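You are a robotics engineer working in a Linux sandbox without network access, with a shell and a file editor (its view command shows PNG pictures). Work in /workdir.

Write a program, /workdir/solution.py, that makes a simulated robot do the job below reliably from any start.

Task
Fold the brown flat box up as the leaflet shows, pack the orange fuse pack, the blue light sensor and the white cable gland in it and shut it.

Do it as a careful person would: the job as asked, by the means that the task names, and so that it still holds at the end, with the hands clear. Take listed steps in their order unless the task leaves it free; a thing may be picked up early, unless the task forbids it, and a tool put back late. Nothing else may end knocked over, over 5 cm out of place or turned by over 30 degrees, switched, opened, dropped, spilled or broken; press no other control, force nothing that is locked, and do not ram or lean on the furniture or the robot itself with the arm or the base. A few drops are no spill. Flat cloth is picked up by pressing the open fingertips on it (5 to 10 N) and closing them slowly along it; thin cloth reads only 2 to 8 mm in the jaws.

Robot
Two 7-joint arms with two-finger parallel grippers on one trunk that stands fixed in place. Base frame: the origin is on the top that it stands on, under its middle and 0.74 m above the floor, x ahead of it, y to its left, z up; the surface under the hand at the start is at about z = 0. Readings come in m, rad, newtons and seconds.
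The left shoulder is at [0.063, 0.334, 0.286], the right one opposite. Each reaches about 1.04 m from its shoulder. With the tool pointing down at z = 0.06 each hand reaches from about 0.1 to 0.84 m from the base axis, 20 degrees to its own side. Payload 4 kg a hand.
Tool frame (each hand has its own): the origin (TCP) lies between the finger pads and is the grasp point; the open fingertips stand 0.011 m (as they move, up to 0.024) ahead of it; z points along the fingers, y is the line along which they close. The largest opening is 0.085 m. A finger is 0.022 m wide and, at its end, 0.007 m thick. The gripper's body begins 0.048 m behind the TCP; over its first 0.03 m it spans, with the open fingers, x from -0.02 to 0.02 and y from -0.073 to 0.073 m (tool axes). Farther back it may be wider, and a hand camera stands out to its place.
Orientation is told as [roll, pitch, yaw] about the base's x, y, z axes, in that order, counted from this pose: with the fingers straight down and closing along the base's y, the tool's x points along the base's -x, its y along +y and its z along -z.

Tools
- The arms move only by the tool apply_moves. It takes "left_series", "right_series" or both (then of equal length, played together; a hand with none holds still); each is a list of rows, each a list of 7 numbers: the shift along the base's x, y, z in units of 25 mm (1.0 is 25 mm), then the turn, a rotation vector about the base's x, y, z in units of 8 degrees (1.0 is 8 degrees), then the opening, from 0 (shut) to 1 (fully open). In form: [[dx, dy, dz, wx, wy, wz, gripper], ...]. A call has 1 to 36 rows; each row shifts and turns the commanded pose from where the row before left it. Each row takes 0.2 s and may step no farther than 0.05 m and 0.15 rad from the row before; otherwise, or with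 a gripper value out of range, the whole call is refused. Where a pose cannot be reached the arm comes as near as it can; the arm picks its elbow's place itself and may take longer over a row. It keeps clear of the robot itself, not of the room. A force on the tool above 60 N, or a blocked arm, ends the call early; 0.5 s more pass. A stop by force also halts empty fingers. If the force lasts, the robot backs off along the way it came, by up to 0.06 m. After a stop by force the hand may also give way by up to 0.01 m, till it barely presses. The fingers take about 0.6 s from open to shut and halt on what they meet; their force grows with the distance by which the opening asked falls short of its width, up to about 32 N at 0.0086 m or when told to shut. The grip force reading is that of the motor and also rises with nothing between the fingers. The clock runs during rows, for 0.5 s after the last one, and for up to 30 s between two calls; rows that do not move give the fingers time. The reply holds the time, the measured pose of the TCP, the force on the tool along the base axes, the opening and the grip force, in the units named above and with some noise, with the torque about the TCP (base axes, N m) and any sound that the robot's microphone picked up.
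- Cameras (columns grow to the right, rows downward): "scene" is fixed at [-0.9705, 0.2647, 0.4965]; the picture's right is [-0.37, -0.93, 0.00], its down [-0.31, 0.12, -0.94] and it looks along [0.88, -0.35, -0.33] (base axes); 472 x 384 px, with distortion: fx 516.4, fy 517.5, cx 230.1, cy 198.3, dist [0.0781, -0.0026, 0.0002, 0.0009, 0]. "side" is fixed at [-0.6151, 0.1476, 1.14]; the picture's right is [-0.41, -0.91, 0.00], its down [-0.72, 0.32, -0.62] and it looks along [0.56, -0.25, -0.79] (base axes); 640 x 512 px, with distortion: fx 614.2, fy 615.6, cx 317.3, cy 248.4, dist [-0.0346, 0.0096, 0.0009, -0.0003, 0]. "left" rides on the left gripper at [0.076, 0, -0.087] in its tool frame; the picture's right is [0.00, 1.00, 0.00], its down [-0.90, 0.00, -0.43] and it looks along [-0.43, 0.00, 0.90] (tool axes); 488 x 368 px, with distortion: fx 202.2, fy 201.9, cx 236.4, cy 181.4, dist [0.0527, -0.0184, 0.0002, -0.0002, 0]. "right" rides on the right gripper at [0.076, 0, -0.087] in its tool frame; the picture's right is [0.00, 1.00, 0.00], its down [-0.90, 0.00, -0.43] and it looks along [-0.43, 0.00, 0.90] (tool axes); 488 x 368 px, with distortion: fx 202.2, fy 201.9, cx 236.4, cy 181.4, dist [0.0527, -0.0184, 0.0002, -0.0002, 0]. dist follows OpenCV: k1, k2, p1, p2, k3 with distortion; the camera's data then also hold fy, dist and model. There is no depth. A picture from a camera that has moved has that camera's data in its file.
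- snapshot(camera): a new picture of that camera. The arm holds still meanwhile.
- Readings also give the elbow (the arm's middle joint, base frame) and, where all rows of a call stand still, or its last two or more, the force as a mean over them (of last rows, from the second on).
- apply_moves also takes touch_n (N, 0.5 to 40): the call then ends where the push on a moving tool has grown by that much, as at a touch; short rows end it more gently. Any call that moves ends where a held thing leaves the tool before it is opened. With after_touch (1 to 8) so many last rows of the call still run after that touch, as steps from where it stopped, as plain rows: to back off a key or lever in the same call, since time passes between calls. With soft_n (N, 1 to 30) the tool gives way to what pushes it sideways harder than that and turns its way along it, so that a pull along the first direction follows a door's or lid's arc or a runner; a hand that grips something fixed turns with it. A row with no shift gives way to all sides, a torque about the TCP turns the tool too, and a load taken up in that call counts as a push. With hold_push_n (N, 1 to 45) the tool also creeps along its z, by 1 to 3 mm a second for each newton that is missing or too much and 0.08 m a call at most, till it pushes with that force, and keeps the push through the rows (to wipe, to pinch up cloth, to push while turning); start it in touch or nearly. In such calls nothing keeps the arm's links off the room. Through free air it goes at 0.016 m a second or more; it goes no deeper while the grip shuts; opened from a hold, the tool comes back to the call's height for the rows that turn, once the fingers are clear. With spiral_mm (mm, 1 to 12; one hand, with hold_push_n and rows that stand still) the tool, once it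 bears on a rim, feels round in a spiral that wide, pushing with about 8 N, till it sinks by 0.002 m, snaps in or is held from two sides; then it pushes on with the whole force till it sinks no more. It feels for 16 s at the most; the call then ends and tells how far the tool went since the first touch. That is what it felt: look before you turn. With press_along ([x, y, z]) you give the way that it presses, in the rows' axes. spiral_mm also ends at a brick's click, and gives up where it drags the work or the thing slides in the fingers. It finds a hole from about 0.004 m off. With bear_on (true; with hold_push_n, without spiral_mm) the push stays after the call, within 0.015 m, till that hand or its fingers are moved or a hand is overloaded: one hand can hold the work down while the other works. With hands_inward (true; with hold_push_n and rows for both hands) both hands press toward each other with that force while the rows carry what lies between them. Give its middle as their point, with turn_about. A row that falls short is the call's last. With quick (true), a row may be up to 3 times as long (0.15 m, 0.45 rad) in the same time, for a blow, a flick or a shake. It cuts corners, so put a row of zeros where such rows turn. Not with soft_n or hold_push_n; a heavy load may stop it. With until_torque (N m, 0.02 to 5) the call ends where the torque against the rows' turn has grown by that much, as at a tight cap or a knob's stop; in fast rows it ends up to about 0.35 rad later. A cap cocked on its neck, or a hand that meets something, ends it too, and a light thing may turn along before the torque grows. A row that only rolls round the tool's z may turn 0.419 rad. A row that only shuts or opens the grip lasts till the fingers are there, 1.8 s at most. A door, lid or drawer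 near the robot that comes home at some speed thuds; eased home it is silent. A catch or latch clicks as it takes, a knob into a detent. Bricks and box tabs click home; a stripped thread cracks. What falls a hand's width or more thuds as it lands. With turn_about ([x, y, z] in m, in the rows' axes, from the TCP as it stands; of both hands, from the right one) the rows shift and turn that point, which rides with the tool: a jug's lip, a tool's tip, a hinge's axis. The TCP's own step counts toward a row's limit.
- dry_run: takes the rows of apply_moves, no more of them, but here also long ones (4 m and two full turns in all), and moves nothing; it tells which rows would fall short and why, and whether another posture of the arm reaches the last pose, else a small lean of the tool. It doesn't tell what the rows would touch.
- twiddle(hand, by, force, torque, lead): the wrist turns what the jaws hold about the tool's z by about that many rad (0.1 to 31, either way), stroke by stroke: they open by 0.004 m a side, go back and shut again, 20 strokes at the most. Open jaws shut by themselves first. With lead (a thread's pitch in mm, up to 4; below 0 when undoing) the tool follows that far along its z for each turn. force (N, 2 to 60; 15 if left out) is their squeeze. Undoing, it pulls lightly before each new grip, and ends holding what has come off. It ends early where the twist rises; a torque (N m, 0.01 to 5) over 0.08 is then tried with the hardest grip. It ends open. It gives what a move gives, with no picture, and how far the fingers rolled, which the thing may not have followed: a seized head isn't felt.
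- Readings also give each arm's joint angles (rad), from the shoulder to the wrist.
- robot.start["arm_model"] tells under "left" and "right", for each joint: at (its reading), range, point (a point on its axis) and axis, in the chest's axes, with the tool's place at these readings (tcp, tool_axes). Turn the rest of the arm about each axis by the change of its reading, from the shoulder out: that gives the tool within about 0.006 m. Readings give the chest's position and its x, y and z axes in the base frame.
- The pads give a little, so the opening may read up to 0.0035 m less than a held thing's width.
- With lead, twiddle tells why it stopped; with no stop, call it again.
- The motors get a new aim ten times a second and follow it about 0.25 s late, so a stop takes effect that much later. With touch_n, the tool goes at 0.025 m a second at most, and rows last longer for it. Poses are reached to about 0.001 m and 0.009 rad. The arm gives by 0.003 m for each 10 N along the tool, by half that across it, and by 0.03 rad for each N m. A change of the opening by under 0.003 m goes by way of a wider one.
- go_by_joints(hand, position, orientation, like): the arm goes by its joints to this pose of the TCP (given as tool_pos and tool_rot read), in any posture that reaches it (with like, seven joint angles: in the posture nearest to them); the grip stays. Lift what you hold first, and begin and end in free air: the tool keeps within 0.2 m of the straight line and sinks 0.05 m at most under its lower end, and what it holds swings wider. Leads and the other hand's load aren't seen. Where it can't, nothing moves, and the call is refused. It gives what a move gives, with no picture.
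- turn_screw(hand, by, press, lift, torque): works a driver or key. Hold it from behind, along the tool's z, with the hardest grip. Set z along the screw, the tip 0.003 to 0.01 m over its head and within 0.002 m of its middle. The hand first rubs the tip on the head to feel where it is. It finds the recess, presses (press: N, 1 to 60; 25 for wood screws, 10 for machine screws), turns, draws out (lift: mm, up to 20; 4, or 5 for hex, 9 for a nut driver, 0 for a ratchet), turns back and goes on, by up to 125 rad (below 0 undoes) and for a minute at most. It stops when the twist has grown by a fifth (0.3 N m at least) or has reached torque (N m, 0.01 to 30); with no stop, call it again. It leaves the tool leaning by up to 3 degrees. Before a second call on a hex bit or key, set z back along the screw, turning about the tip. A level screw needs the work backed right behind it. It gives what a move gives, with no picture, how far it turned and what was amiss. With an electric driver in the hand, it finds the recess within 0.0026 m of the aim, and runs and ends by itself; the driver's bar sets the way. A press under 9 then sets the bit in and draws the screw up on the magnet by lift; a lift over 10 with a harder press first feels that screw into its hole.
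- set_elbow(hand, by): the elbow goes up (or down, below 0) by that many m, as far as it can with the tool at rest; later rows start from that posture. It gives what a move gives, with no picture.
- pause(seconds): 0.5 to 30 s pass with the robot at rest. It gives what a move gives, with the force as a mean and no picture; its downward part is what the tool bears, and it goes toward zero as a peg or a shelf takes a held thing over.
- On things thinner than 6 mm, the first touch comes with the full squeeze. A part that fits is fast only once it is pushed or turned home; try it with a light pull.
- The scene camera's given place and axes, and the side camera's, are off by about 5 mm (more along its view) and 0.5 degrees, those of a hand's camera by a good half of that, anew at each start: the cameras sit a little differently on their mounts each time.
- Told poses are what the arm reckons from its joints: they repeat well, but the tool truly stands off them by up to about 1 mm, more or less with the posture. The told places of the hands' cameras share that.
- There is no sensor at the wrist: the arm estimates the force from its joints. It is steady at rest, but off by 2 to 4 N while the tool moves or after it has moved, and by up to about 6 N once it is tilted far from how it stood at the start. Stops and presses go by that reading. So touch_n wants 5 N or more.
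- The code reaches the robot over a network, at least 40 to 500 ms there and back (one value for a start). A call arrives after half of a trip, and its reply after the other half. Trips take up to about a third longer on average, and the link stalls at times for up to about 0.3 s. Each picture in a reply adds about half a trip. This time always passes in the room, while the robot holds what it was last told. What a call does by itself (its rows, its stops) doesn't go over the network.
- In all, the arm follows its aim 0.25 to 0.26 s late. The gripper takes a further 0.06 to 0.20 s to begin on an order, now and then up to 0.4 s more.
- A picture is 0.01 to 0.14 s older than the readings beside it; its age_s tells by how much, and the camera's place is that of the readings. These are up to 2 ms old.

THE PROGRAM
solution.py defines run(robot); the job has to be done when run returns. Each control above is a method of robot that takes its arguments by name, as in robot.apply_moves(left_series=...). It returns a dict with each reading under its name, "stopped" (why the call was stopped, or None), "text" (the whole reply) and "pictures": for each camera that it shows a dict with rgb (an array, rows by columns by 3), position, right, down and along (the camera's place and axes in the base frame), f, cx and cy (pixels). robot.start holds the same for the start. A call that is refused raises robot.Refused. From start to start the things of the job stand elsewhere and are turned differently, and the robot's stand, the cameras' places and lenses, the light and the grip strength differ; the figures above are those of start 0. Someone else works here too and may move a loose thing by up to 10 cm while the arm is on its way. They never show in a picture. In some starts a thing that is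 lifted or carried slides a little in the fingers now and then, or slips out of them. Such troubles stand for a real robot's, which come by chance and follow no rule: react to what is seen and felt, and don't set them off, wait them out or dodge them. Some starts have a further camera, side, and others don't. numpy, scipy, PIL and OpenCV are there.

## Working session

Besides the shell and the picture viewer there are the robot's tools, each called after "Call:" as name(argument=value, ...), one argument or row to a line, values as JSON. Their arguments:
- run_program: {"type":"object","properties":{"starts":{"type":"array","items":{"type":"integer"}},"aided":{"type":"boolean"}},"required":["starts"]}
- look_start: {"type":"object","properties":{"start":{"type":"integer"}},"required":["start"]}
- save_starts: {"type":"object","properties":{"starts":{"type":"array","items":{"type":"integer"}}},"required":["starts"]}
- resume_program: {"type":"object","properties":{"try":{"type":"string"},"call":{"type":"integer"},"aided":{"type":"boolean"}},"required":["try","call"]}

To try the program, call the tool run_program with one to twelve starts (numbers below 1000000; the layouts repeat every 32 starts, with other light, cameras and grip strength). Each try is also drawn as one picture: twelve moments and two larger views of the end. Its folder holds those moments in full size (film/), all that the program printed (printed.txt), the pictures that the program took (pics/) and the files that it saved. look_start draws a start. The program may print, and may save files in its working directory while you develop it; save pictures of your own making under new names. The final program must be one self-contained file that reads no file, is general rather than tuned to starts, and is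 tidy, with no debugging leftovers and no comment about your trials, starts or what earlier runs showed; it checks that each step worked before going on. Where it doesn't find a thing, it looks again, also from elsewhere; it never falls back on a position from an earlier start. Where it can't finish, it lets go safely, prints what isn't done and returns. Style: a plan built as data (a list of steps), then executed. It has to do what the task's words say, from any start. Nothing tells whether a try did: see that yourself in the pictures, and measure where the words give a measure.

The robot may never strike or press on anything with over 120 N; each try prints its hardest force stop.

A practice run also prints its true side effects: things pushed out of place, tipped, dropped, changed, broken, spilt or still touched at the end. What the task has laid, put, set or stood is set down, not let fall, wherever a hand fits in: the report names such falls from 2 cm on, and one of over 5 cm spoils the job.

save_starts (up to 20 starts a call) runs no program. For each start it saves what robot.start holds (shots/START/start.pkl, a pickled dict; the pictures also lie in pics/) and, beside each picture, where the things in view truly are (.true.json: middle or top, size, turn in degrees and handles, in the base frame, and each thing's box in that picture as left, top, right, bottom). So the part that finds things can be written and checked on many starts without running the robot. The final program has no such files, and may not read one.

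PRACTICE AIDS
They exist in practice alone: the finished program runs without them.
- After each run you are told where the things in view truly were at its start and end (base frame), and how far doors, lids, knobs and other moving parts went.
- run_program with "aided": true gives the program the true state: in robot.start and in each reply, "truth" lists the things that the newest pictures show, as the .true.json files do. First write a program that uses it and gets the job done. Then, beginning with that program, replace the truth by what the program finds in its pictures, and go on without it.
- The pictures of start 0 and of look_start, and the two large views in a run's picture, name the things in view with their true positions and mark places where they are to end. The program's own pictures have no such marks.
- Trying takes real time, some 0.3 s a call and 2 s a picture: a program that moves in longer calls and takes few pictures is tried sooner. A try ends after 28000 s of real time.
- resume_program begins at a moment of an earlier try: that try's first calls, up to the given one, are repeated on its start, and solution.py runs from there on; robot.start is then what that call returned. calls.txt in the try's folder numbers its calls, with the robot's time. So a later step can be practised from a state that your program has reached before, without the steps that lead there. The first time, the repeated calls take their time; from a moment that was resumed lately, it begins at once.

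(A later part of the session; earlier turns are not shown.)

```bash
cd /workdir && ls src && cat src/6_job.py
```

```text
1_geometry.py
2_arms.py
3_vision.py
4_planner.py
5_robot.py
6_job.py
7_steps.py
8_plan.py


# ---------------------------------------------------------------- the job's state, and getting to the work

@cache
def viewpoints(height, away_from=None):
    """The role of holding the hand's camera over a frame's origin, turned away from a given azimuth."""
    def style(azimuth, tilt, aside):
        axes = lean(X, tilt) @ facing(X)
        camera = height * np.array([np.tan(np.radians(8 + tilt)), aside, 1])
        pose = Pose(camera - axes @ CAMERA_AT, axes, 0.0).at((0, 0, azimuth))
        return Style(lambda: pose, abs(tilt) / 80 + abs(aside) / 2)

    return Role([style(*option) for option in grid(np.arange(0, 360, 30), (-20, 0, 20), (-0.4, 0, 0.4))
                 if away_from is None or abs(wrap(option[0] - away_from)) >= 110], [()])


class Job:
    """What is known of the box, the parts and the room, kept up to date by looking."""

    def __init__(self, robot):
        self.robot, self.arms, self.room = robot, Arms(robot), Room()
        self.cameras = {name: Camera(name, picture) for name, picture in robot.start["pictures"].items()}
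        self.fixed = [name for name in self.cameras if name not in HANDS]
        self.place, self.angles = None, {}
        self.parts, self.packed = {}, set()
        self.shunned = []

    def card(self):
        return np.zeros((0, 3)) if self.place is None else to_world(self.place, card_points(self.angles))

    def loose(self):
        """The parts that lie on the bench, each as a ball."""
        return {name: dots([*place[:2], 5], np.hypot(*PARTS[name].size[:2]) / 2 + 5)
                for name, place in self.parts.items() if name not in self.packed}

    def choose(self, roles, place, hands=HANDS):
        return choose(self.room, roles, place, self.arms.joints(), joined([dots(()), *self.loose().values()]), hands)

    def airspace(self, hand):
        return Airspace(self.room, hand, self.arms.pose(hand).opening, self.card(), self.arms.balls(OTHER[hand]))

    def travel(self, hand, route):
        """Follows a route, if there is one and the robot takes it; else its next posture is shunned from then on."""
        for posture in route or ():
            try:
                self.arms.travel(hand, posture)
            except Refusal:
                self.room.dead_ends.append((hand, posture))
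                return False
        return bool(route)

    def step_aside(self, hand, work):
        return any(self.travel(hand, self.airspace(hand).way_out(self.arms.joints()[hand], work)) for _ in range(2))

    def bring(self, choice, busy=dots(())):
        """Takes the chosen hands to their first keys, and an idle arm out of their way and of a busy space.

        Tells whether it could; a posture that was not reached is shunned from then on.
        """
        arms, goals = self.arms, {trial.hand: trial for trial in choice.trials}
        work = joined([trial.swept for trial in choice.trials] + [busy])
        arms.open_to({hand: min(arms.aim[hand].opening, goals[hand].role.openings[0] if hand in goals else 0)
                      for hand in HANDS})
        waiting = list(goals)
        for _ in range(8):
            hand = waiting[0]
            if OTHER[hand] not in goals and arms.balls(OTHER[hand]).gap(work) < 25:
                if not self.step_aside(OTHER[hand], work):
                    self.step_aside(hand, arms.balls(OTHER[hand])._replace(radii=arms.balls(hand).radii + 120))
                continue
            routes = ((hand, self.airspace(hand).route(arms.joints()[hand], goals[hand].q)) for hand in waiting
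                      if body_balls(hand, goals[hand].q, 0).gap(arms.balls(OTHER[hand])) > 0)
            hand, route = next((found for found in routes if found[1]), (hand, None))
            if self.travel(hand, route):
                waiting.remove(hand)
            elif self.room.ease(hand, goals[hand].q, 0) < -0.9:
                break
            elif not route:
                way = body_balls(hand, np.linspace(arms.joints()[hand], goals[hand].q, 6), 0)
                way = Balls(way.centres.reshape(-1, 3), np.tile(way.radii, 6))
                if not self.step_aside(OTHER[hand], way):
                    self.step_aside(OTHER[hand], goals[hand].swept)
                waiting = [hand] + [other for other in goals if other != hand]
            if not waiting:
                arms.open_to({hand: trial.role.openings[0] for hand, trial in goals.items()})
                return True
        self.room.dead_ends.append((waiting[0], goals[waiting[0]].q))
        return False

    def view(self, name, picture=None):
        bodies = [self.arms.balls(hand) for hand in HANDS] + [dots(list(SHOULDER.values()), 100)]
        bodies += [dots(np.linspace(a, b, int(1.2 * norm(b - a) / radius) + 2), radius) for a, b, radius in POSTS]
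        if self.arms.carrying:
            bodies += [dots(tip_of(self.arms.pose(hand), -8 * Z), 38) for hand in HANDS]
        body = joined(bodies)
        view = View(self.cameras[name], picture or self.robot.snapshot(camera=name)["pictures"][name],
                    Balls(body.centres, body.radii + 4))
        view.ignore_leaflet(self.room.leaflet)
        return view

    def from_above(self, place, height, hands=HANDS):
        """Takes a hand's camera over a place and gives its view; asked again, one from another side."""
        place, azimuth = np.array([place[0], place[1], 0.0]), None
        sight = dots([place + Z * share * height for share in (0.3, 0.6)], 70)
        for _ in range(2):
            choices = (self.choose([viewpoints(height, azimuth)], place, hands) for _ in range(4))
            choice = next((choice for choice in choices if not choice or self.bring(choice, sight)), None)
            if not choice:
                return
            hand = choice.trials[0].hand
            azimuth = round(np.degrees(np.arctan2(*self.arms.pose(hand).axes[1::-1, 0])))
            yield self.view(hand)

    def note_furniture(self, views):
        """Takes over the leaflet and the bench that fit the views best together, if they fit well enough."""
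        best = 0.3
        for leaflet, face in find_leaflets(views, self.place):
            for view in views:
                view.ignore_leaflet(leaflet)
            standing = np.vstack([to_world(leaflet, LEAFLET), *SHOULDER.values(), self.place])
            bench, edges = find_bench(views, leaflet, standing)
            if face + edges > best:
                best, self.room.leaflet, self.room.bench = face + edges, leaflet, bench
        for view in views:
            view.ignore_leaflet(self.room.leaflet)

    def note_parts(self, views, names, within=np.inf):
        """Takes over where views show parts, the clearest view counting; gives the doubts of those seen."""
        doubts = {}
        for name in names:
            others = dots([place * [1, 1, 0] for other, place in self.parts.items() if other != name], 24)
            before = self.parts.get(name)
            finds = [find for view in views for find in find_part(view, name)
                     if self.room.inside(find.place) > -10 and dots(find.place * [1, 1, 0]).gap(others) > 0
                     and (before is None or norm((find.place - before)[:2]) < within)]
            if finds:
                place, doubts[name] = min(finds, key=lambda find: find.doubt)
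                if before is None or within == np.inf or norm((place - before)[:2]) > 1.5 * doubts[name]:
                    self.parts[name] = place
        return doubts

    def survey(self):
        """Finds the blank, the furniture and the parts, and learns how the cameras sit on their mounts."""
        views = [self.view(name, picture) for name, picture in self.robot.start["pictures"].items()]
        for hand in HANDS:
            self.arms.to_height(hand, max(tip_of(self.arms.pose(hand))[2], LEAFLET[:, 2].max() + 70))
        further = (view for y in (-300, 0, 300) for view in self.from_above((450, y), 520))
        while (place := find_blank(views)) is None:
            views.append(next(further, None))
            if not views[-1]:
                raise Trouble("the flat box is nowhere to be seen")
        self.place, earlier = place, views
        self.note_furniture(earlier)
        for height in (430, 480, 380):
            middle = to_world(self.place, 40 * Y[None])[0]
            views = [view for hand in HANDS for view in self.from_above(middle, height, [hand])]
            views += [self.view(name) for name in self.fixed]
            for camera in self.cameras.values():
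                camera.mount = np.zeros(6)
            place = find_blank(views)
            fit = fit_box(views, self.place if place is None else place, {}, calibrate=True)
            self.place, earlier = fit.place, earlier + views
            self.note_furniture(earlier)
            if fit.share > 0.6 and self.room.bench is not None:
                break
        else:
            raise Trouble("the flat box and the bench cannot be made out")
        self.room.doubt = 12.0
        self.note_parts(views, PARTS)
        for name in PARTS:
            if name not in self.parts:
                self.find_again(name)

    def believe(self, fit):
        """Takes over the box's place from a fit that deserves it; tells whether it did."""
        sure = fit.share > 0.55 and (fit.doubt < 4.5 or apart(fit.place, self.place) < 8)
        if sure:
            self.place = fit.place
        return sure

    def glance(self, hands):
        """Brings the places of the box and the parts up to date from where hands are; tells whether it could."""
        views = [self.view(hand) for hand in hands]
        self.note_parts(views, self.loose(), 160)
        return self.believe(locate_box(views, self.place, self.angles))

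    def find_box(self):
        """Makes sure of the box's place from above."""
        views = [self.view(name) for name in self.fixed]
        for view in self.from_above(self.place, 420):
            views.append(view)
            starts = self.place + grid((0, -150, 150), (0, -150, 150), [0])
            if any(self.believe(locate_box(views, start, self.angles)) for start in starts):
                return
        raise Trouble("the box cannot be made out")

    def check(self, folds):
        """Measures hinges, from further sides when in doubt; tells whether each stands in its range."""
        usual = {name: angles[1] for name, angles in folds.items()}
        views = [self.view(hand) for hand in HANDS]
        further = self.from_above(to_world(self.place, card_points({**self.angles, **usual}, folds)).mean(0), 350)
        while True:
            angles = {**self.angles, **usual}
            if fit_box(views, self.place, self.angles).found > 1.15 * fit_box(views, self.place, angles).found + 10:
                angles = dict(self.angles)
            for _ in range(2):
                measured, lead = measure_hinges(views, locate_box(views, self.place, angles).place, angles, list(folds))
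                angles.update({name: usual[name] if abs(angle - usual[name]) < 7 else angle
                               for name, angle in measured.items()})
            self.angles = {name: angle for name, angle in angles.items() if angle > 12}
            right = all(low <= measured[name] <= high for name, (low, _, high) in folds.items())
            sure = self.believe(locate_box(views, self.place, self.angles)) and lead > 150
            view = None if sure and (right or len(views) > 2) else next(further, None)
            if not view:
                return right
            views.append(view)

    def begin(self, roles, path=()):
        """Gets hands to the start of roles on the box, clears parts out of their way, and makes sure of the box."""
        for _ in range(8):
            planned, choice = self.place, self.choose(roles, self.place)
            if not choice:
                raise Trouble("the hands do not reach the work")
            zone = joined([trial.swept for trial in choice.trials] + [dots(self.card(), -25)]
                          + [dots(to_world(place, card_points(self.angles)[::3]), 12) for place in path])
            if names := self.in_the_way(zone):
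                for name in names:
                    self.park(name, zone)
                continue
            dome = grid((-60, 60), (-110, 0, 110, 220), (80,))
            if not self.bring(choice, dots(to_world([self.place, *path], dome), 105)):
                continue
            if not self.glance([trial.hand for trial in choice.trials]):
                self.find_box()
                if apart(planned, self.place) < 20 and not self.bring(choice):
                    continue
            if apart(planned, self.place) < 20 and not self.in_the_way(zone):
                workers = [Worker(self.arms, trial, self.place) for trial in choice.trials]
                together(workers, [[worker.hover] for worker in workers], 20)
                return workers
        raise Trouble("the hands do not get to the work")

    def in_the_way(self, zone):
        return [name for name, ball in self.loose().items() if ball.gap(zone) < 0]

    def park(self, name, zone, onward=()):
        """Puts a part on a free spot of the bench outside a zone, from where a hand can take it to onward places."""
        place = self.parts[name]
        if not self.plan_lift(name, [place, place]):
            return rake(self, name)
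        spots = to_world(self.room.bench, grid(*[np.arange(70 - half, half - 69, 29) for half in BENCH_HALF], [0]))
        others = joined([dots(())] + [ball for other, ball in self.loose().items() if other != name])
        balls = Balls(spots[:, None] + Z * 10, np.array([40.0]))
        room = np.minimum(balls.gap(joined([zone, dots(self.card()[::3])])), 40 if onward else 160)
        reach = cdist(spots, [shoulder * [1, 1, 0] for shoulder in SHOULDER.values()]).min(1)
        worth = (room - 0.2 * norm(spots[:, :2] - place[:2]) - 0.2 * norm(spots[:, :2] - self.place[:2])
                 - np.maximum(reach - 590, 0) - 0.6 * np.maximum(200 - spots[:, 0], 0)
                 - 1.5 * np.maximum(80 - self.room.gap(balls), 0))
        worth[(room < 15) | (balls.gap(others) < 20) | (self.room.gap(balls) < 30)] = -np.inf
        for _ in range(40):
            if np.isinf(worth.max()):
                break
            spot = spots[np.argmax(worth)] + Z * place[2]
            if all(self.plan_lift(name, ends) for ends in [[place, spot]] + [[spot, goal] for goal in onward]):
                return self.shift_part(name, lambda: spot)
            worth[norm((spots - spot)[:, :2]) < 70] = -np.inf
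        raise Trouble(f"there is no free spot for the {name}")

    def plan_lift(self, name, ends):
        try:
            return self.choose([lifting(PARTS[name], ends, self.card())], ORIGIN)
        except Trouble:
            return None

    def find_again(self, name):
        """Looks for a part from above where it was, then all over the bench."""
        middles = [self.parts[name]] if name in self.parts else []
        middles += [self.place, *sorted(to_world(self.room.bench, grid((-460, -150, 150, 460), (-170, 130), [0])),
                                        key=lambda middle: norm((middle - self.place)[:2]))]
        if not any(self.note_parts([view], [name]) for middle in middles for view in self.from_above(middle, 380)):
            raise Trouble(f"the {name} is nowhere to be seen")

    def reach_for(self, name, target):
        """Takes a hand over a part till a close look bears its place out; gives the hand and the ends of its way."""
        for _ in range(6):
            ends = [self.parts[name], target()]
            choice = self.plan_lift(name, ends)
            if not choice:
                raise Trouble(f"no hand can take the {name} to its place")
            if not self.bring(choice):
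                continue
            hand = Worker(self.arms, choice.trials[0], ORIGIN)
            doubt = self.note_parts([self.view(hand.hand)], [name]).get(name)
            if doubt is None:
                self.find_again(name)
                continue
            seen = self.parts[name] - Z * 180 * round((self.parts[name][2] - ends[0][2]) / 180)
            if apart(ends[0], seen) < (45 if doubt < 5 else 12):
                ends[0] = self.parts[name] = seen
                return hand, ends
        raise Trouble(f"the {name} does not stay where it was seen")

    def shift_part(self, name, target, boxed=False):
        """Sets a part down on the bench or in the box, at the place that target() gives; gives the hand used."""
        arms, width = self.arms, PARTS[name].size[1]
        for _ in range(5):
            hand, ends = self.reach_for(name, target)
            hand.go((0, 70, width + 24), speed=20)
            hand.feel((0, GRIP_HEIGHT, width + 24))
            hand.go((0, GRIP_HEIGHT, 0))
            try:
                arms.carrying = True
                hold_fast(hand, [(share, None, 0) for share in np.linspace(0, 1, 7)], 18)
                if boxed and not (self.glance([hand.hand]) and apart(ends[1], target()) < 45):
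                    raise Trouble("the box is no longer where it was")
                ends[1] = target()
                set_down(hand, 1, CARD * boxed)
                self.parts[name] = ends[1]
                return hand.hand
            except Trouble as trouble:
                print(f"moving the {name}: {trouble}")
            if holds(hand):
                way = [(share, HOVER, 0) for share in np.linspace(1, 0, 13)]
                nearest = np.argmin([norm(pose.point - arms.pose(hand.hand).point) for pose in hand.poses(way)])
                hand.go(*way[min(nearest + 1, 12):], speed=18)
                set_down(hand, 0, 0)
                self.find_box()
            else:
                self.parts[name] = arms.pose(hand.hand).point * [1, 1, 0]
                arms.withdraw()
                self.find_again(name)
        raise Trouble(f"the {name} does not stay in the fingers")

    def berth(self, places, angles):
        """How far the box, folded so and at these places, is from the furniture, the posts and the bench's edge."""
        corners = [PANELS[name].corners @ R.T + t for name, (R, t) in fold(angles).items()]
        card = np.vstack([card_points(angles)[::9], *corners])
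        lying = np.vstack([PANELS["floor"].corners, (140 if "back wall" in angles else 215) * Y])
        gaps = self.room.inside(to_world(places, lying)).min(1) - 10
        on = np.nonzero(gaps > -60)[0]
        points = to_world(places[on], card)
        gaps[on] = np.minimum.reduce([gaps[on], self.room.to_furniture(points).min(1) - 5,
                                      self.room.to_posts(points[:, card[:, 2] > 8]).min(1, initial=99) - 10])
        return gaps

    def slides(self, start):
        """The places that the box can slide straight to from a start; the flat blank cannot be turned."""
        steps = np.arange(-630, 631, 30)
        places = start + grid(steps, steps, np.arange(-90, 91, 10) if handles(self) else [0])
        places = places[self.room.inside(places * [1, 1, 0]) > 90]
        least = min(0, self.berth(start[None], self.angles)[0] - 3)
        for share in (1, 0.5, 0.25, 0.75, 0.12, 0.37, 0.62, 0.87):
            places = places[self.berth(between(start, places, share), self.angles) > least * (1 - share ** 3)]
        for shunned in self.shunned:
            places = places[apart(places, shunned) > 60]
        return places[apart(places, start) > 20]

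    def stations(self, start, demands):
        """The places one slide from a start that may suit the next step, the best for the coming steps first."""
        places = self.slides(start)
        cramped = (np.maximum(220 - self.room.to_posts(places * [1, 1, 0] + 80 * Z), 0)
                   + np.maximum(100 - places[:, 0], 0))
        worth = -apart(places, start) / (1500 if handles(self) else 500) - cramped / 200
        outlines = Balls(to_world(places, card_points(self.angles)[::25]), 25)
        for ball in self.loose().values():
            worth -= 0.15 * (outlines.gap(ball) < 0)
        alive, angles = np.arange(len(places)), self.angles
        for k, (roles, folds) in enumerate(demands if handles(self) else demands[:1]):
            angles = {**angles, **folds}
            alive = alive[self.berth(places[alive], angles) > 0]
            rough = rough_worth(self.room, roles, places[alive])
            alive, rough = alive[np.isfinite(rough)], rough[np.isfinite(rough)]
            worth[alive] += 0.7 ** k * (0.8 + rough)
            if k == 0:
                able = alive
            alive = alive[np.argsort(-worth[alive])[:600]]
        return places[able[np.argsort(-worth[able])]]

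    def best_station(self, start, demands, ease=0):
        """A place that a hand can slide the box to and where the next step has more than some ease, or None."""
        best = None
        for place in spread_out(self.stations(start, demands), 45, 25):
            there = self.choose(demands[0][0], place)
            if there and there.ease > ease and self.choose([sliding(self, start, place)], start):
                best, ease = place, there.ease
            if ease > 0.45:
                break
        return best

    def detour(self, demands):
        """Two slides, by way of a roomy place, to where the next step can be done; none if there are no such."""
        places = self.slides(self.place)
        for via in spread_out(places[np.argsort(-self.berth(places, self.angles))], 110, 12):
            if self.choose([sliding(self, self.place, via)], self.place):
                if (goal := self.best_station(via, demands)) is not None:
                    return [via, goal]
        return []

    def settle(self, demands, move_anyway=False):
        """Slides the box to a better place, unless the hands can do the next step well where it is."""
        roles, folds = demands[0]
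        if move_anyway:
            self.shunned.append(self.place)
        here = self.berth(self.place[None], {**self.angles, **folds})[0] > -8 and self.choose(roles, self.place)
        stay = here and not move_anyway
        if stay and here.ease > 0.3:
            return
        goal = self.best_station(self.place, demands, here.ease + 0.1 if stay else 0)
        for goal in [goal] if goal is not None else [] if here else self.detour(demands):
            self.shunned.append(goal)
            (carry_box if handles(self) else drag_blank)(self, goal)
            self.shunned.pop()
```

```bash
cd /workdir && cat src/7_steps.py src/8_plan.py
```

```text
# ---------------------------------------------------------------- ways of holding the hand

HOVER = 115
GRIP_HEIGHT = 4.5
FOLLOWS = 0.55
SWAYS = (0, -12, 12, -25, 25)


def standing(*states):
    """Points of the card that is off the bench in any of these states."""
    points = np.vstack([card_points(angles) for angles in states])
    return points[points[:, 2] > 8]


def planar(root, out, camera, sway):
    """Poses in the upright plane along a level direction: how far out, how high, the outward tilt, the opening.

    With the camera in that plane, the point meant is on the fingertips' inward edge; else it is their middle.
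    """
    upright, edge = turn(out, sway) @ facing(camera), -11 * (camera @ out) * X
    rise = abs(sin(sway)) * (7 if edge.any() else 11)

    def pose(r, z, tilt=0, opening=0):
        return tip_at(root + out * r + Z * (z + rise), lean(out, tilt) @ upright, opening, edge)

    return pose


def in_plane(root, out, cameras, sways=SWAYS, offsets=(0,)):
    return [Style(planar(root + offset * np.cross(Z, out), out, camera, sway), abs(sway) / 150 + abs(offset) / 300)
            for camera in cameras for sway in sways for offset in offsets]


def span(inner, outer):
    """Plane coordinates that put the two open fingertips at two points of the plane."""
    (r0, z0), (r1, z1) = inner, outer
    return (r0 + r1) / 2, (z0 + z1) / 2, np.degrees(np.arctan2(z0 - z1, r1 - r0)), np.hypot(r1 - r0, z1 - z0)


def outer_tip(r, z, tilt, opening):
    """Plane coordinates that put the outer one of the open fingertips at a point."""
    return r - opening / 2 * cos(tilt), z + opening / 2 * sin(tilt), tilt, opening


def pressing(spot, spread, tilts):
    """Styles that set the shut fingertips on the card near a spot, the hand leaning any way."""
    def style(azimuth, tilt, roll):
        away = spin(azimuth) @ X
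        axes = lean(away, tilt) @ facing(spin(azimuth + roll) @ X)
        point = spot + spread * away + Z * (CARD + np.abs(axes[2, :2]) @ (11, 7))
        return Style(lambda z, shift=ORIGIN: tip_at(point + Z * z + shift, axes), tilt / 250 + 0.03 * bool(roll))

    return [style(*option) for option in grid(np.arange(0, 360, 30), tilts, (0, 90, 180, 270))
            if option[1] or not option[2]]


@cache
def holding(y, spread_x, spread_y, *states):
    """The role of holding the box down near a point of its middle line."""
    return Role(pressing(y * Y, np.array([spread_x, spread_y, 0]), (15, 27, 38)), [(HOVER,), (50,), (0,)],
                standing(*[dict(state) for state in states]), touching=0, margin=4)


def hold_down(holder, newtons):
    holder.arms.holder = holder.hand
    holder.go((70,), speed=20)
    holder.feel((14,))
    holder.tare()
    holder.go((-2,), speed=5)
    holder.press(newtons)


def let_go(holder):
    holder.go((4,), speed=8)
    holder.go(holder.hover, speed=25)


# ---------------------------------------------------------------- moving the things

def lifting(part, ends, card):
    """The role of taking a part from one place to another; a height of None is just clear of the card."""
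    width = part.size[1]

    def style(side, tilt, half_turn, bow):
        axes = lean(X, tilt) @ facing(side * X)
        twist = wrap(ends[1][2] - ends[0][2] + half_turn)

        def place(share):
            across = unit(np.cross(Z, ends[1] - ends[0]))
            return (between(ends[0], ends[1] + Z * (half_turn - twist), share) + share * twist * Z
                    + bow * sin(180 * share) * across)

        def pose(share, z, opening):
            if z is None:
                near = [place(s)[:2] for s in np.clip(share + np.linspace(-1, 1, 7) / 6, 0, 1)]
                z = 18 + card[cdist(card[:, :2], near).min(1) < 62, 2].max(initial=16)
            return tip_at(Z * (z + 11 * abs(sin(tilt))), axes, width)._replace(opening=opening).at(place(share))

        return Style(pose, abs(tilt) / 100 + abs(bow) / 800 + abs(twist) / 1200)

    keys = [(0, HOVER, width + 44), (0, GRIP_HEIGHT, width + 24), *[(share, None, 0) for share in np.linspace(0, 1, 7)],
            (1, GRIP_HEIGHT + CARD, width + 14), (1, HOVER, width + 14)]
    options = grid((1, -1), (0, -15, 15, -30, 30), (0, 180), (0, -130, 130))
    return Role([style(*option) for option in options], keys, card[card[:, 2] > 8])


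def holds(hand):
    return hand.opening() > 10


def hold_fast(hand, path, speed):
    """Moves a hand that has to have something in its fingers before and after."""
    if holds(hand):
        hand.go(*path, speed=speed)
    if not holds(hand):
        raise Trouble("the fingers are empty")


def set_down(hand, share, level):
    """Sets what a lifting hand holds down on a level at one end of its way, and draws the hand clear."""
    low = GRIP_HEIGHT + level + 0.5
    hold_fast(hand, [(share, None, 0), (share, low + 14, 0)], 10)
    hold_fast(hand, [(share, low, 0)], 4)
    hand.arms.carrying, opening = False, hand.opening() + 14
    hand.go((share, low, opening))
    hand.go((share, 30, opening), speed=8)
    hand.go((share, HOVER, opening), speed=20)


def rake(job, name):
    """Pushes a part that no hand can lift to where one can, with the shut fingertips."""
    place, card, options = job.parts[name], job.card(), []
    others = joined([dots(card[::3])] + [ball for other, ball in job.loose().items() if other != name])
    for way in spin(np.arange(0, 360, 30)) @ X:
        track, goal = place * [1, 1, 0] + np.outer(np.linspace(-55, 85, 6), way), place + 85 * way
        if dots(track, 35).gap(others) > 0 and job.room.inside(goal) > 50 and (lift := job.plan_lift(name, [goal] * 2)):
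            keys = [(HOVER,), (2,), (2, 110 * way), (HOVER, 110 * way)]
            with suppress(Trouble):
                if push := job.choose([Role(pressing(track[0], 0, (0, 25, 45)), keys, card[card[:, 2] > 8])], ORIGIN):
                    options.append((push.worth + lift.worth, push, goal))
    if not options:
        raise Trouble(f"the {name} is out of reach")
    _, push, goal = max(options, key=lambda option: option[0])
    if job.bring(push):
        finger = Worker(job.arms, push.trials[0], ORIGIN)
        _, start, end, away = push.trials[0].role.keys
        finger.go((60,), speed=20)
        finger.feel(start)
        finger.go(end, speed=8)
        finger.go(away, speed=20)
        job.parts[name] = goal
        job.find_again(name)


def handles(job):
    """The walls that stand to be gripped, each with its outward direction and its distance from the middle."""
    walls = {"left side": (-X, 96.5), "right side": (X, 96.5), "front wall": (-Y, 78)}
    return {name: wall for name, wall in walls.items() if job.angles.get(name, 0) > 70}


def stroking(shift):
    """The role of drawing the flat blank along with a fingertip, best on a line through its middle."""
    way, full = unit(shift), min(170, norm(shift) / FOLLOWS)

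    def stroked(style, stroke, cost):
        return Style(lambda z, share=0: style.pose(z, share * stroke), style.cost + cost)

    styles = [stroked(style, length * way, abs(np.cross(spot - 70 * Y, way)[2]) / 400 + (full - length) / 300)
              for spot in grid((-70, 0, 70), (-120, 0, 205), [0]) for length in {full, min(full, 90)}
              for style in pressing(spot - way * length / 4, 0, (0, 20, 35))]
    return Role(styles, [(HOVER,), (0,), (0, 0.5), (0, 1), (HOVER, 1)])


def sliding(job, start, target):
    """The role that slides the box to a place: by a wall that stands, or with a fingertip on the flat blank."""
    goal = np.r_[to_local(start, target * [1, 1, 0])[:2], wrap(target[2] - start[2])]
    if not handles(job):
        return stroking(goal * [1, 1, 0])

    def carried(style, slant):
        def pose(z, opening, share):
            grip = style.pose(z * sin(slant), z * cos(slant), slant)
            return grip._replace(opening=opening).at(between(ORIGIN, goal, share))

        return Style(pose, style.cost)

    styles = [carried(style, 90 - job.angles[name]) for name, (out, r) in handles(job).items()
              for style in in_plane(out * r, out, (np.cross(Z, out), np.cross(out, Z)))]
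    return Role(styles, [(HOVER, 36, 0), (22, 36, 0), (22, 0, 1 / 3), (22, 0, 2 / 3), (22, 30, 1), (HOVER, 30, 1)])


def drag_blank(job, target):
    """The flat blank follows a pressed fingertip only part of the way, so it takes several strokes."""
    for _ in range(10):
        if norm((target - job.place)[:2]) < 15:
            return
        way = between(job.place, np.r_[target[:2], job.place[2]], np.linspace(0, 1, 6)[:, None])
        finger, = job.begin([sliding(job, way[0], way[-1])], way)
        start, end = finger.poses([(0, 0), (0, 1)])
        hold_down(finger, 10)
        job.arms.move({finger.hand: [job.arms.aim[finger.hand].shifted(end.point - start.point)]}, 9)
        finger.go((20, 1), (HOVER, 1), speed=20)
        job.place = job.place + FOLLOWS * (end.point - start.point)
        if not job.glance([finger.hand]):
            job.find_box()


def carry_box(job, target):
    start = job.place
    hand, = job.begin([sliding(job, start, target)], between(start, target, np.linspace(0, 1, 7)[:, None]))
    hand.go((70, 36, 0), speed=20)
    hand.feel((22, 36, 0))
    hand.go((22, 0, 0))
    hand.go(*[(22, 0, share) for share in np.linspace(0, 1, 9)[1:]], speed=14)
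    hand.go((22, 30, 1))
    hand.go((HOVER, 30, 1), speed=15)
    job.place = job.place + target - start
    if not job.glance([hand.hand]):
        job.find_box()


# ---------------------------------------------------------------- folding

SIDES_UP = {"left side": 87, "right side": 87}
EARS_IN = {**SIDES_UP, **{f"{side} {end} ear": 84 for side in SIDES for end in ENDS}}
TRAY = {name: 90 for name in [*EARS_IN, "front wall", "wall top", "inner wall"]}
WINGS_UP = {**TRAY, "left wing": 96, "right wing": 96}
LID_READY = {**WINGS_UP, "flap": 60, "back wall": 37}


def frozen(angles):
    return tuple(angles.items())


def bear_on_edges(fingers, edges, newtons):
    """Sets fingertips on the bench outside edges of the card and pushes in with a force; gives how deep each aims.

    Each finger's frame is moved to where it feels its edge.
    """
    start = max(edges) + 8
    together(fingers, [[(start, 70)]] * len(fingers), 20)
    together(fingers, [[(start, 6)]] * len(fingers), **FEELING)
    for finger in fingers:
        finger.tare()
    outward = [finger.way((0, 0), (1, 0)) for finger in fingers]
    depths = np.full(len(fingers), 0.45 * newtons)
    together(fingers, [[(start, -2), (r, -2)] for r in edges - depths], 5)
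    for _ in range(4):
        force = np.mean([finger.force() @ out for finger, out in zip(fingers, outward)])
        if force > 0.9 * newtons or depths.max() >= MOST_GIVE:
            break
        gives = np.array([max(3, finger.give() @ out) for finger, out in zip(fingers, outward)])
        depths = np.minimum(depths + gives * (newtons / max(force, 0.4 * newtons) - 1), MOST_GIVE)
        together(fingers, [[(r, -2)] for r in edges - depths], 4)
    offsets = np.clip([finger.give() @ out for finger, out in zip(fingers, outward)] - depths, -10, 10)
    for finger, offset, out in zip(fingers, offsets, outward):
        finger.place = finger.place + offset * out
    return depths + offsets


def on_arc(width, depth, angle, newtons):
    """Where a fingertip aims that lifts a panel's edge to an angle and keeps pushing along the panel."""
    slant = max(0, angle - 10)
    return width * cos(angle) - depth * cos(slant), width * sin(angle) - 2 - 0.42 * newtons * sin(slant)


def prise_up(fingers, flat, width, newtons):
    """Starts flat panels folding by pushing on their edges and lifting, then gets the fingers under them.

    A finger whose panel is up already only braces the box at that panel's foot.
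    """
    if any(flat):
        depths = bear_on_edges(fingers, np.where(flat, width, CARD / 2), newtons)
        together(fingers, [[on_arc(width, depth, angle, newtons) if lies else (CARD / 2 - depth * (1 - angle / 40), -2)
                            for angle in range(5, 41, 5)] for lies, depth in zip(flat, depths)], 3)
        fingers[0].arms.pause(2)
        together(fingers, [[(width - 8, 27), (width + 9, 30)]] * len(fingers), 8)
    together(fingers, [[(width + 9, 30), (width + 9, 1), (width - 7, 1)]] * len(fingers), 8)


def crease(finger, width, angle, seconds, radius=32):
    """Pushes a started panel on to an angle, waits for the crease to set, and lets it back along an arc."""
    rising = [(width * cos(a) - 7, 1 + width * (sin(a) - sin(15)) - max(0, a - 45) / 5.5)
              for a in (25, 35, 45, 60, 75, 90)]
    beyond = [((19 + a / 10) * cos(a), CARD / 2 + (19 + a / 10) * sin(a)) for a in (*range(120, angle - 5, 21), angle)]
    back = [(radius * cos(a), CARD / 2 + radius * sin(a)) for a in (*range(angle - 24, 100, -22), 95)]
    finger.go(*rising, *beyond, speed=6)
    finger.arms.pause(seconds)
    finger.go(*back, (14, radius), speed=10)


@cache
def edge_roles(hinge, y, width, state):
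    keys = [(width + 8, HOVER), (width + 8, -2), (-3, 2), (-30, 15), (20, HOVER)]
    return tuple(Role(in_plane(np.array([sx * hinge, y, 0]), sx * X, (X, -X)), keys, standing(dict(state)))
                 for sx in SIDES.values())


def fold_pair(job, roles, panel, width, newtons, angle, radius):
    """Folds two opposite panels up; the hands push against each other, so the blank stays where it is."""
    fingers = job.begin(roles)
    angles = [job.angles.get(f"{side} {panel}", 0) for side in SIDES]
    prise_up(fingers, [not angle for angle in angles], width, newtons)
    (first, second), bracing = fingers, [(14, 2), (-3, 2)]
    if angles[1] > 35:
        second.go(*bracing, speed=10)
    crease(first, width, angle, 5, radius)
    first.go(*bracing, speed=10)
    crease(second, width, angle, 5, radius)
    together(fingers, [[(25, radius), (25, HOVER)]] * 2, 20)


@cache
def ear_roles(side, end, *states):
    """One hand holds the floor down; the other's fingertip circles the ear's hinge, then nudges the side upright."""
    sx, sy = SIDES[side], ENDS[end]

    def circling(axes, radius, climb, cost):
        def pose(angle, z=0, off_side=None):
            if off_side is not None:
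                return tip_at((sx * (98 + np.abs(axes[0, :2]) @ (11, 7) + off_side), sy * 64, z), axes)
            r, height = radius - 6 * climb * np.clip(angle / 90, 0, 1), 14 + 22 * climb * np.clip(angle / 55, 0, 1)
            return tip_at((sx * (97 - r * sin(angle)), sy * (78 + r * cos(angle)), max(z, height)), axes)

        return Style(pose, cost)

    styles = [circling(lean(sx * X, 6) @ lean(sy * Y, tilt) @ facing(camera), 42, 0, abs(tilt - 20) / 150)
              for tilt in (5, 14, 24, 34) for camera in (X, -X)]
    styles += [circling(lean(sx * X, 18) @ lean(-sy * Y, 27) @ facing(camera), 52, 1, 0.25) for camera in (Y, -Y)]
    others = [name for name in PANELS if name != f"{side} {end} ear"]
    card = np.vstack([card_points(dict(state), others) for state in states])
    return (holding(0, 35, 30, *states),
            Role(styles, [(-68, HOVER), (-68,), (40,), (130,), (0, 36, 0), (0, HOVER, 15)], card[card[:, 2] > 8]))


def fold_ear(job, roles):
    holder, finger = job.begin(roles)
    hold_down(holder, 16)
    finger.go((-68, 70), speed=20)
    finger.feel((-68,))
    finger.go(*[(angle,) for angle in (-45, -20, 0, 25, 45, 70, 90, 105, 120, 130)], speed=8)
    job.arms.pause(5)
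    finger.go((100,), (70,), (35, 36), (0, 36), (-50, 36), (0, 36, 18), speed=18)
    finger.go((0, 36, -4), (0, 36, -4), (0, 36, -4), speed=6)
    finger.go((0, 36, 15), (0, HOVER, 15), speed=20)
    let_go(holder)


LIFT = [(101 * cos(a) - 51, 101 * sin(a) - 6.5) for a in (12, 20, 30, 45, 60, 75, 90, 104)]
CURL = [(r - 132.6, z) for r, z in ((112, 88), (112, 70), (76, 71), (64, 64), (61, 54), (61, 46))]
FLATTEN = [(r - 132.6, z) for r, z in ((58, 64), (41, 64), (41, 46), (36, 38))]
RAISE = [outer_tip(81.6 + 44 * cos(a) + 1.5 * sin(a), 1.5 + 44 * sin(a) - 1.5 * cos(a), 35, OPEN)
         for a in (40, 55, 70, 80, 86)]
CATCH = outer_tip(85, 46, 45, OPEN)
ROLL = [outer_tip(*tip) for tip in ((82, 47, 45, 42), (81, 42, 35, 42), (81, 38, 22, 42), (81, 32, 14, 42),
                                    (81, 26, 8, 42), (81, 19, 0, 35), (86, 12, -8, 35))]
WRING = [outer_tip(*tip) for tip in ((87, 10, -10, 18), (84, 10, -10, 0), (83, 10, -5, 0), (80, 10, 2, 0))]
CURLING = [frozen({**EARS_IN, "front wall": 92, "wall top": angle}) for angle in (20, 45, 70, 95, 120)]


@cache
def front_roles(across):
    """One hand holds the floor down while the other works on the front wall, its fingers across or along it."""
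    if across:
        keys = [outer_tip(128, HOVER, 35, OPEN), outer_tip(128, 24, 35, OPEN), CATCH, ROLL[0], ROLL[2], ROLL[6],
                (78, HOVER, 0, 30)]
        worker = Role(in_plane(ORIGIN, -Y, (X, -X), (0, -10, 10, -20, 20)), keys)
    else:
        keys = [(64, HOVER), (64, -2), LIFT[3], LIFT[-1], FLATTEN[-1], (0, HOVER)]
        worker = Role(in_plane(-132.6 * Y, -Y, (Y, -Y)), keys, standing(EARS_IN))
    return holding(28, 25, 15, *CURLING), worker


def curl_front(job, roles):
    """Raises the front wall, then creases the wall top by pushing so near it that the inner wall stays straight."""
    holder, finger = job.begin(roles)
    hold_down(holder, 30)
    prise_up([finger], [not {"front wall", "wall top"} & set(job.angles)], 55.9, 19)
    finger.go(*LIFT, speed=5)
    job.arms.pause(2)
    finger.tare()
    finger.go(*CURL[:-1], speed=4)
    if norm(finger.force()) > 22:
        finger.go(*CURL[-3::-1], LIFT[-1], speed=10)
        raise Trouble("the wall top does not fold")
    finger.go(CURL[-1], speed=4)
    job.arms.pause(2)
    finger.go(*FLATTEN, speed=5)
    job.arms.pause(5)
    finger.go(FLATTEN[1], (-50, 100), (0, HOVER), speed=10)
    let_go(holder)


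def roll_in(hand):
    """Rolls the inner wall down; its tabs bind on the floor until a turn of the shut hand lifts them along."""
    for r, z, tilt, opening in ROLL:
        hand.go((r, z, tilt, opening))
        if norm(hand.force()) > 42 or hand.opening() > opening + 9:
            break
    else:
        for _ in range(4):
            for coordinates in WRING:
                hand.go(coordinates)
            if hand.opening() < 13:
                return
            hand.go(outer_tip(86, 10, -8, hand.opening() + 8))
    wider = (OPEN - opening) / 2
    hand.go((r + wider * cos(tilt), z - wider * sin(tilt), tilt, OPEN))
    raise Trouble("the inner wall jams")


def lock_front(job, roles):
    """The outer finger raises the front wall, the inner one rolls the inner wall down; a press sets the tabs."""
    holder, hand = job.begin(roles)
    hold_down(holder, 27)
    hand.feel(outer_tip(128, 24, 35, OPEN))
    hand.go(*RAISE, CATCH)
    hand.tare()
    roll_in(hand)
    hand.go((78, 12, 0, 0))
    outward = hand.way((0, 0), (1, 0))
    hand.place = hand.place + outward * (hand.give() @ outward)
    hand.go((78, 12, 0, 7))
    hand.go((78, -4, 0, 7), speed=3)
    job.arms.pause(1)
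    hand.go((78, 7, 0, 28))
    hand.go((78, 72, 0, 28), speed=15)
    hand.go((78, 72))
    hand.tare()
    hand.go((78, 50), speed=5)
    hand.press(32)
    job.arms.pause(1)
    hand.go((78, 60), (78, HOVER), speed=15)
    let_go(holder)
    if job.arms.clicks:
        job.angles.update({"wall top": 90, "inner wall": 90})


@cache
def flap_roles():
    keys = [(52, HOVER), (52, -2), (-16, 28), (30, HOVER)]
    return (holding(200, 15, 15, frozen(WINGS_UP)),
            Role(in_plane(285.2 * Y, Y, (Y, -Y), offsets=(0, -30, 30)), keys, standing(WINGS_UP)))


def fold_flap(job, roles):
    """The flap is left well short of square: its spring is what keeps the lid shut."""
    holder, finger = job.begin(roles)
    hold_down(holder, 32)
    prise_up([finger], ["flap" not in job.angles], 43.8, 19)
    crease(finger, 43.8, 122, 4)
    finger.go((30, HOVER), speed=20)
    let_go(holder)


@cache
def back_wall_roles():
    """A grip on the front wall that tips the tray over the back wall's crease, drawing it forward as it goes."""
    hinge = np.array([0, 81.6, CARD / 2])

    def tipping(style, draw):
        def pose(z, opening, angle=0, lift=0):
            grip, R = style.pose(0, z), turn(X, -angle)
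            shift = Z * lift - Y * draw * min(1, angle / 40)
            return Pose(hinge + R @ (grip.point - hinge) + shift, R @ grip.axes, opening)

        return Style(pose, style.cost)

    grips = in_plane(-78 * Y, -Y, (X, -X), SWAYS + (-35, 35))
    styles = [tipping(grip, draw) for grip in grips for draw in (0, 75, 150)]
    return Role(styles, [(HOVER, 28), (14, 28), (14, 0, 20), (14, 0, 40), (14, 0, 66), (14, 0, 92)]),


def fold_back_wall(job, roles):
    hand, = job.begin(roles)
    hand.go((70, 28), speed=20)
    hand.feel((14, 28))
    hand.go((14, 0))
    angles = (5, 10, 15, 20, 30, 40, 50, 60, 70, 80, 92)
    hand.go(*[(14, 0, angle, -2) for angle in angles], speed=18)
    job.arms.pause(5)
    hand.go(*[(14, 0, angle, 1) for angle in angles[-2::-1]], (14, 0), speed=22)
    hand.go((14, 28))
    hand.go((HOVER, 28), speed=15)


# ---------------------------------------------------------------- packing and shutting

def packing_roles(job, name):
    """What packing asks of the box's place: a hand that can pick the part up has to reach the part's slot."""
    slot = np.array(PARTS[name].slot, float)
    role = lifting(PARTS[name], [slot, slot], card_points(LID_READY))
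    pick = lifting(PARTS[name], [job.parts[name]] * 2, np.zeros((0, 3)))
    role.hands = [hand for hand in HANDS if job.room.rough_ease(pick, hand, ORIGIN[None]).max() > 0.1] or HANDS
    return role,


def pack(job, _, name):
    """Sets a part down in its slot, by way of a spot on the bench if need be, and looks whether it lies in the box."""
    def slot():
        x, y, yaw = PARTS[name].slot
        return job.place + spin(job.place[2]) @ (x, y, yaw)

    if not job.plan_lift(name, [job.parts[name], slot()]):
        job.park(name, dots(()), [slot()])
    hand = job.shift_part(name, slot, True)
    if not job.note_parts([job.view(hand)], [name], 40):
        job.find_again(name)
    if (np.abs(to_local(job.place, job.parts[name])[:2]) < (80, 66)).all():
        job.packed.add(name)


def on_lid(angle, r):
    """In the back plane, the point r along the lid's outside when it stands so far open."""
    return 81.6 - r * cos(angle) + 1.5 * sin(angle), 52.5 + r * sin(angle) + 1.5 * cos(angle)


SWING = [(81.6 + r * cos(a), r * sin(a) - 3, 25)
         for a, r in ((40, 192), (48, 190), (60, 185), (75, 180), (90, 175),
                      (100, 172), (108, 168), (116, 163), (124, 157), (132, 151))]


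@cache
def shutting_roles():
    rear = [(290, 215, 25), (290, 100, 25), SWING[2], SWING[-1], span(on_lid(30, 62), (84, 38)),
            span(on_lid(-6, 62), (84, 28)), span(on_lid(40, 62), (110, 70))]
    front = [(125, HOVER, 30, OPEN), (84, 38, 30, OPEN), (125, 110, 40, OPEN), (58, 75, 40, OPEN)]
    return (Role(in_plane(ORIGIN, Y, (X, -X)), rear), Role(in_plane(ORIGIN, -Y, (-Y,), (0, -8, 8)), front))


def shut_lid(job, roles):
    """The rear hand swings the lid over and presses it home; the front one stops the box, then tucks the flap in."""
    rear, front = job.begin(roles)
    front.feel((100, 38, 30, OPEN))
    front.go((84, 38, 30, OPEN))
    rear.go((290, 100, 25), (255, 105, 25), *SWING, speed=12)
    near, far = np.array(on_lid(30, 62)), np.array(on_lid(30, 110))
    rear.go(span(far, far + (4, -3)), span(far, far + (57, -40)), span(near, near + (62, -42)), span(near, (84, 38)),
            speed=8)
    front.go((125, 50, 40, OPEN), (125, 110, 40, OPEN), speed=20)
    rear.go(span(on_lid(22, 62), (84, 36)), speed=8)
    front.go(*[(r, z, 40, OPEN) for r, z in ((88, 100), (76, 90), (68, 80), (58, 75))], speed=8)
    together([rear, front], [[span(on_lid(angle, 62), (84, z)) for angle, z in ((16, 34), (10, 32), (4, 30))],
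                             [(r, z, 40, OPEN) for r, z in ((59, 74), (66, 70), (72, 67))]], 4)
    front.go((100, 80, 40, OPEN), speed=8)
    rear.go(span(on_lid(-6, 62), (84, 28)), speed=6)
    job.arms.pause(3)
    rear.go(span(on_lid(3, 62), (88, 32)), span(on_lid(40, 62), (110, 70)), span((30, 170), (100, 140)), speed=10)
    front.go((140, HOVER + 20, 40, OPEN), speed=20)


# ---------------------------------------------------------------- the plan

ATTEMPTS = 8


class Step(NamedTuple):
    """What to do and the hands' roles in it; it either folds hinges to (least, usual, most) degrees or packs a part."""
    name: str
    roles: Callable
    act: Callable
    folds: dict = {}
    clicks: int = 0
    part: str = ""
    likely_done: bool = False

    def demand(self, job):
        return self.roles(job), {name: angles[1] for name, angles in self.folds.items()}

    def done(self, job):
        return self.part in job.packed if self.part else job.arms.clicks >= self.clicks and job.check(self.folds)


PLAN = [
    Step("fold the sides up", lambda job: edge_roles(96.5, 0, 51.5, ()),
         partial(fold_pair, panel="side", width=51.5, newtons=27, angle=166, radius=31),
         {"left side": (74, 87, 115), "right side": (74, 87, 115)}),
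    *[Step(f"turn the {side} {end} ear in",
           lambda job, key=(side, end): ear_roles(*key, frozen(SIDES_UP), frozen(EARS_IN)),
           fold_ear, {f"{side} {end} ear": (72, 86, 120)}) for end in ("back", "front") for side in SIDES],
    Step("crease the front wall", lambda job: front_roles(False), curl_front,
         {"front wall": (38, 52, 80), "wall top": (42, 76, 130)}),
    Step("roll the inner wall in and lock its tabs", lambda job: front_roles(True), lock_front,
         {"front wall": (76, 90, 110)}, clicks=2),
    *[Step(f"see that the {side} back ear is still in", lambda job, key=(side, "back"): ear_roles(*key, frozen(TRAY)),
           fold_ear, {f"{side} back ear": (74, 86, 120)}, likely_done=True) for side in SIDES],
    Step("fold the lid's wings", lambda job: edge_roles(92.2, 215, 43.8, frozen(TRAY)),
         partial(fold_pair, panel="wing", width=43.8, newtons=25, angle=168, radius=44),
         {"left wing": (82, 98, 135), "right wing": (82, 98, 135)}),
    Step("fold the lid's flap", lambda job: flap_roles(), fold_flap, {"flap": (44, 60, 115)}),
    Step("fold the back wall up", lambda job: back_wall_roles(), fold_back_wall, {"back wall": (24, 37, 90)}),
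    *[Step(f"pack the {name}", partial(packing_roles, name=name), partial(pack, name=name), part=name)
      for name in PARTS],
    Step("shut the lid", lambda job: shutting_roles(), shut_lid, {"back wall": (78, 89, 105), "lid": (85, 93, 110)}),
]


def carry_out(job, steps):
    """Does the first of the steps and checks it, in several attempts if need be; tells whether it worked."""
    step = steps[0]
    job.room.dead_ends, job.shunned = [], []
    for attempt in range(ATTEMPTS):
        try:
            if step.likely_done and not attempt and step.done(job):
                return True
            try:
                demands = [coming.demand(job) for coming in [step, *[s for s in steps[1:] if not s.likely_done][:5]]]
                job.settle(demands, move_anyway=attempt >= 2)
                step.act(job, demands[0][0])
            except Trouble as trouble:
                print(f"{step.name}: {trouble}")
                job.arms.withdraw()
            if step.done(job):
                return True
            print(f"{step.name}: not yet as it should be")
        except Trouble as trouble:
            print(f"{step.name}, while checking: {trouble}")
            job.arms.withdraw()
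    return False


def run(robot):
    job, steps = Job(robot), list(PLAN)
    try:
        job.survey()
        while steps and carry_out(job, steps):
            print("done:", steps.pop(0).name)
    except Trouble as trouble:
        print(trouble)
    job.arms.withdraw()
    if steps:
        print("not done:", "; ".join(step.name for step in steps))
```

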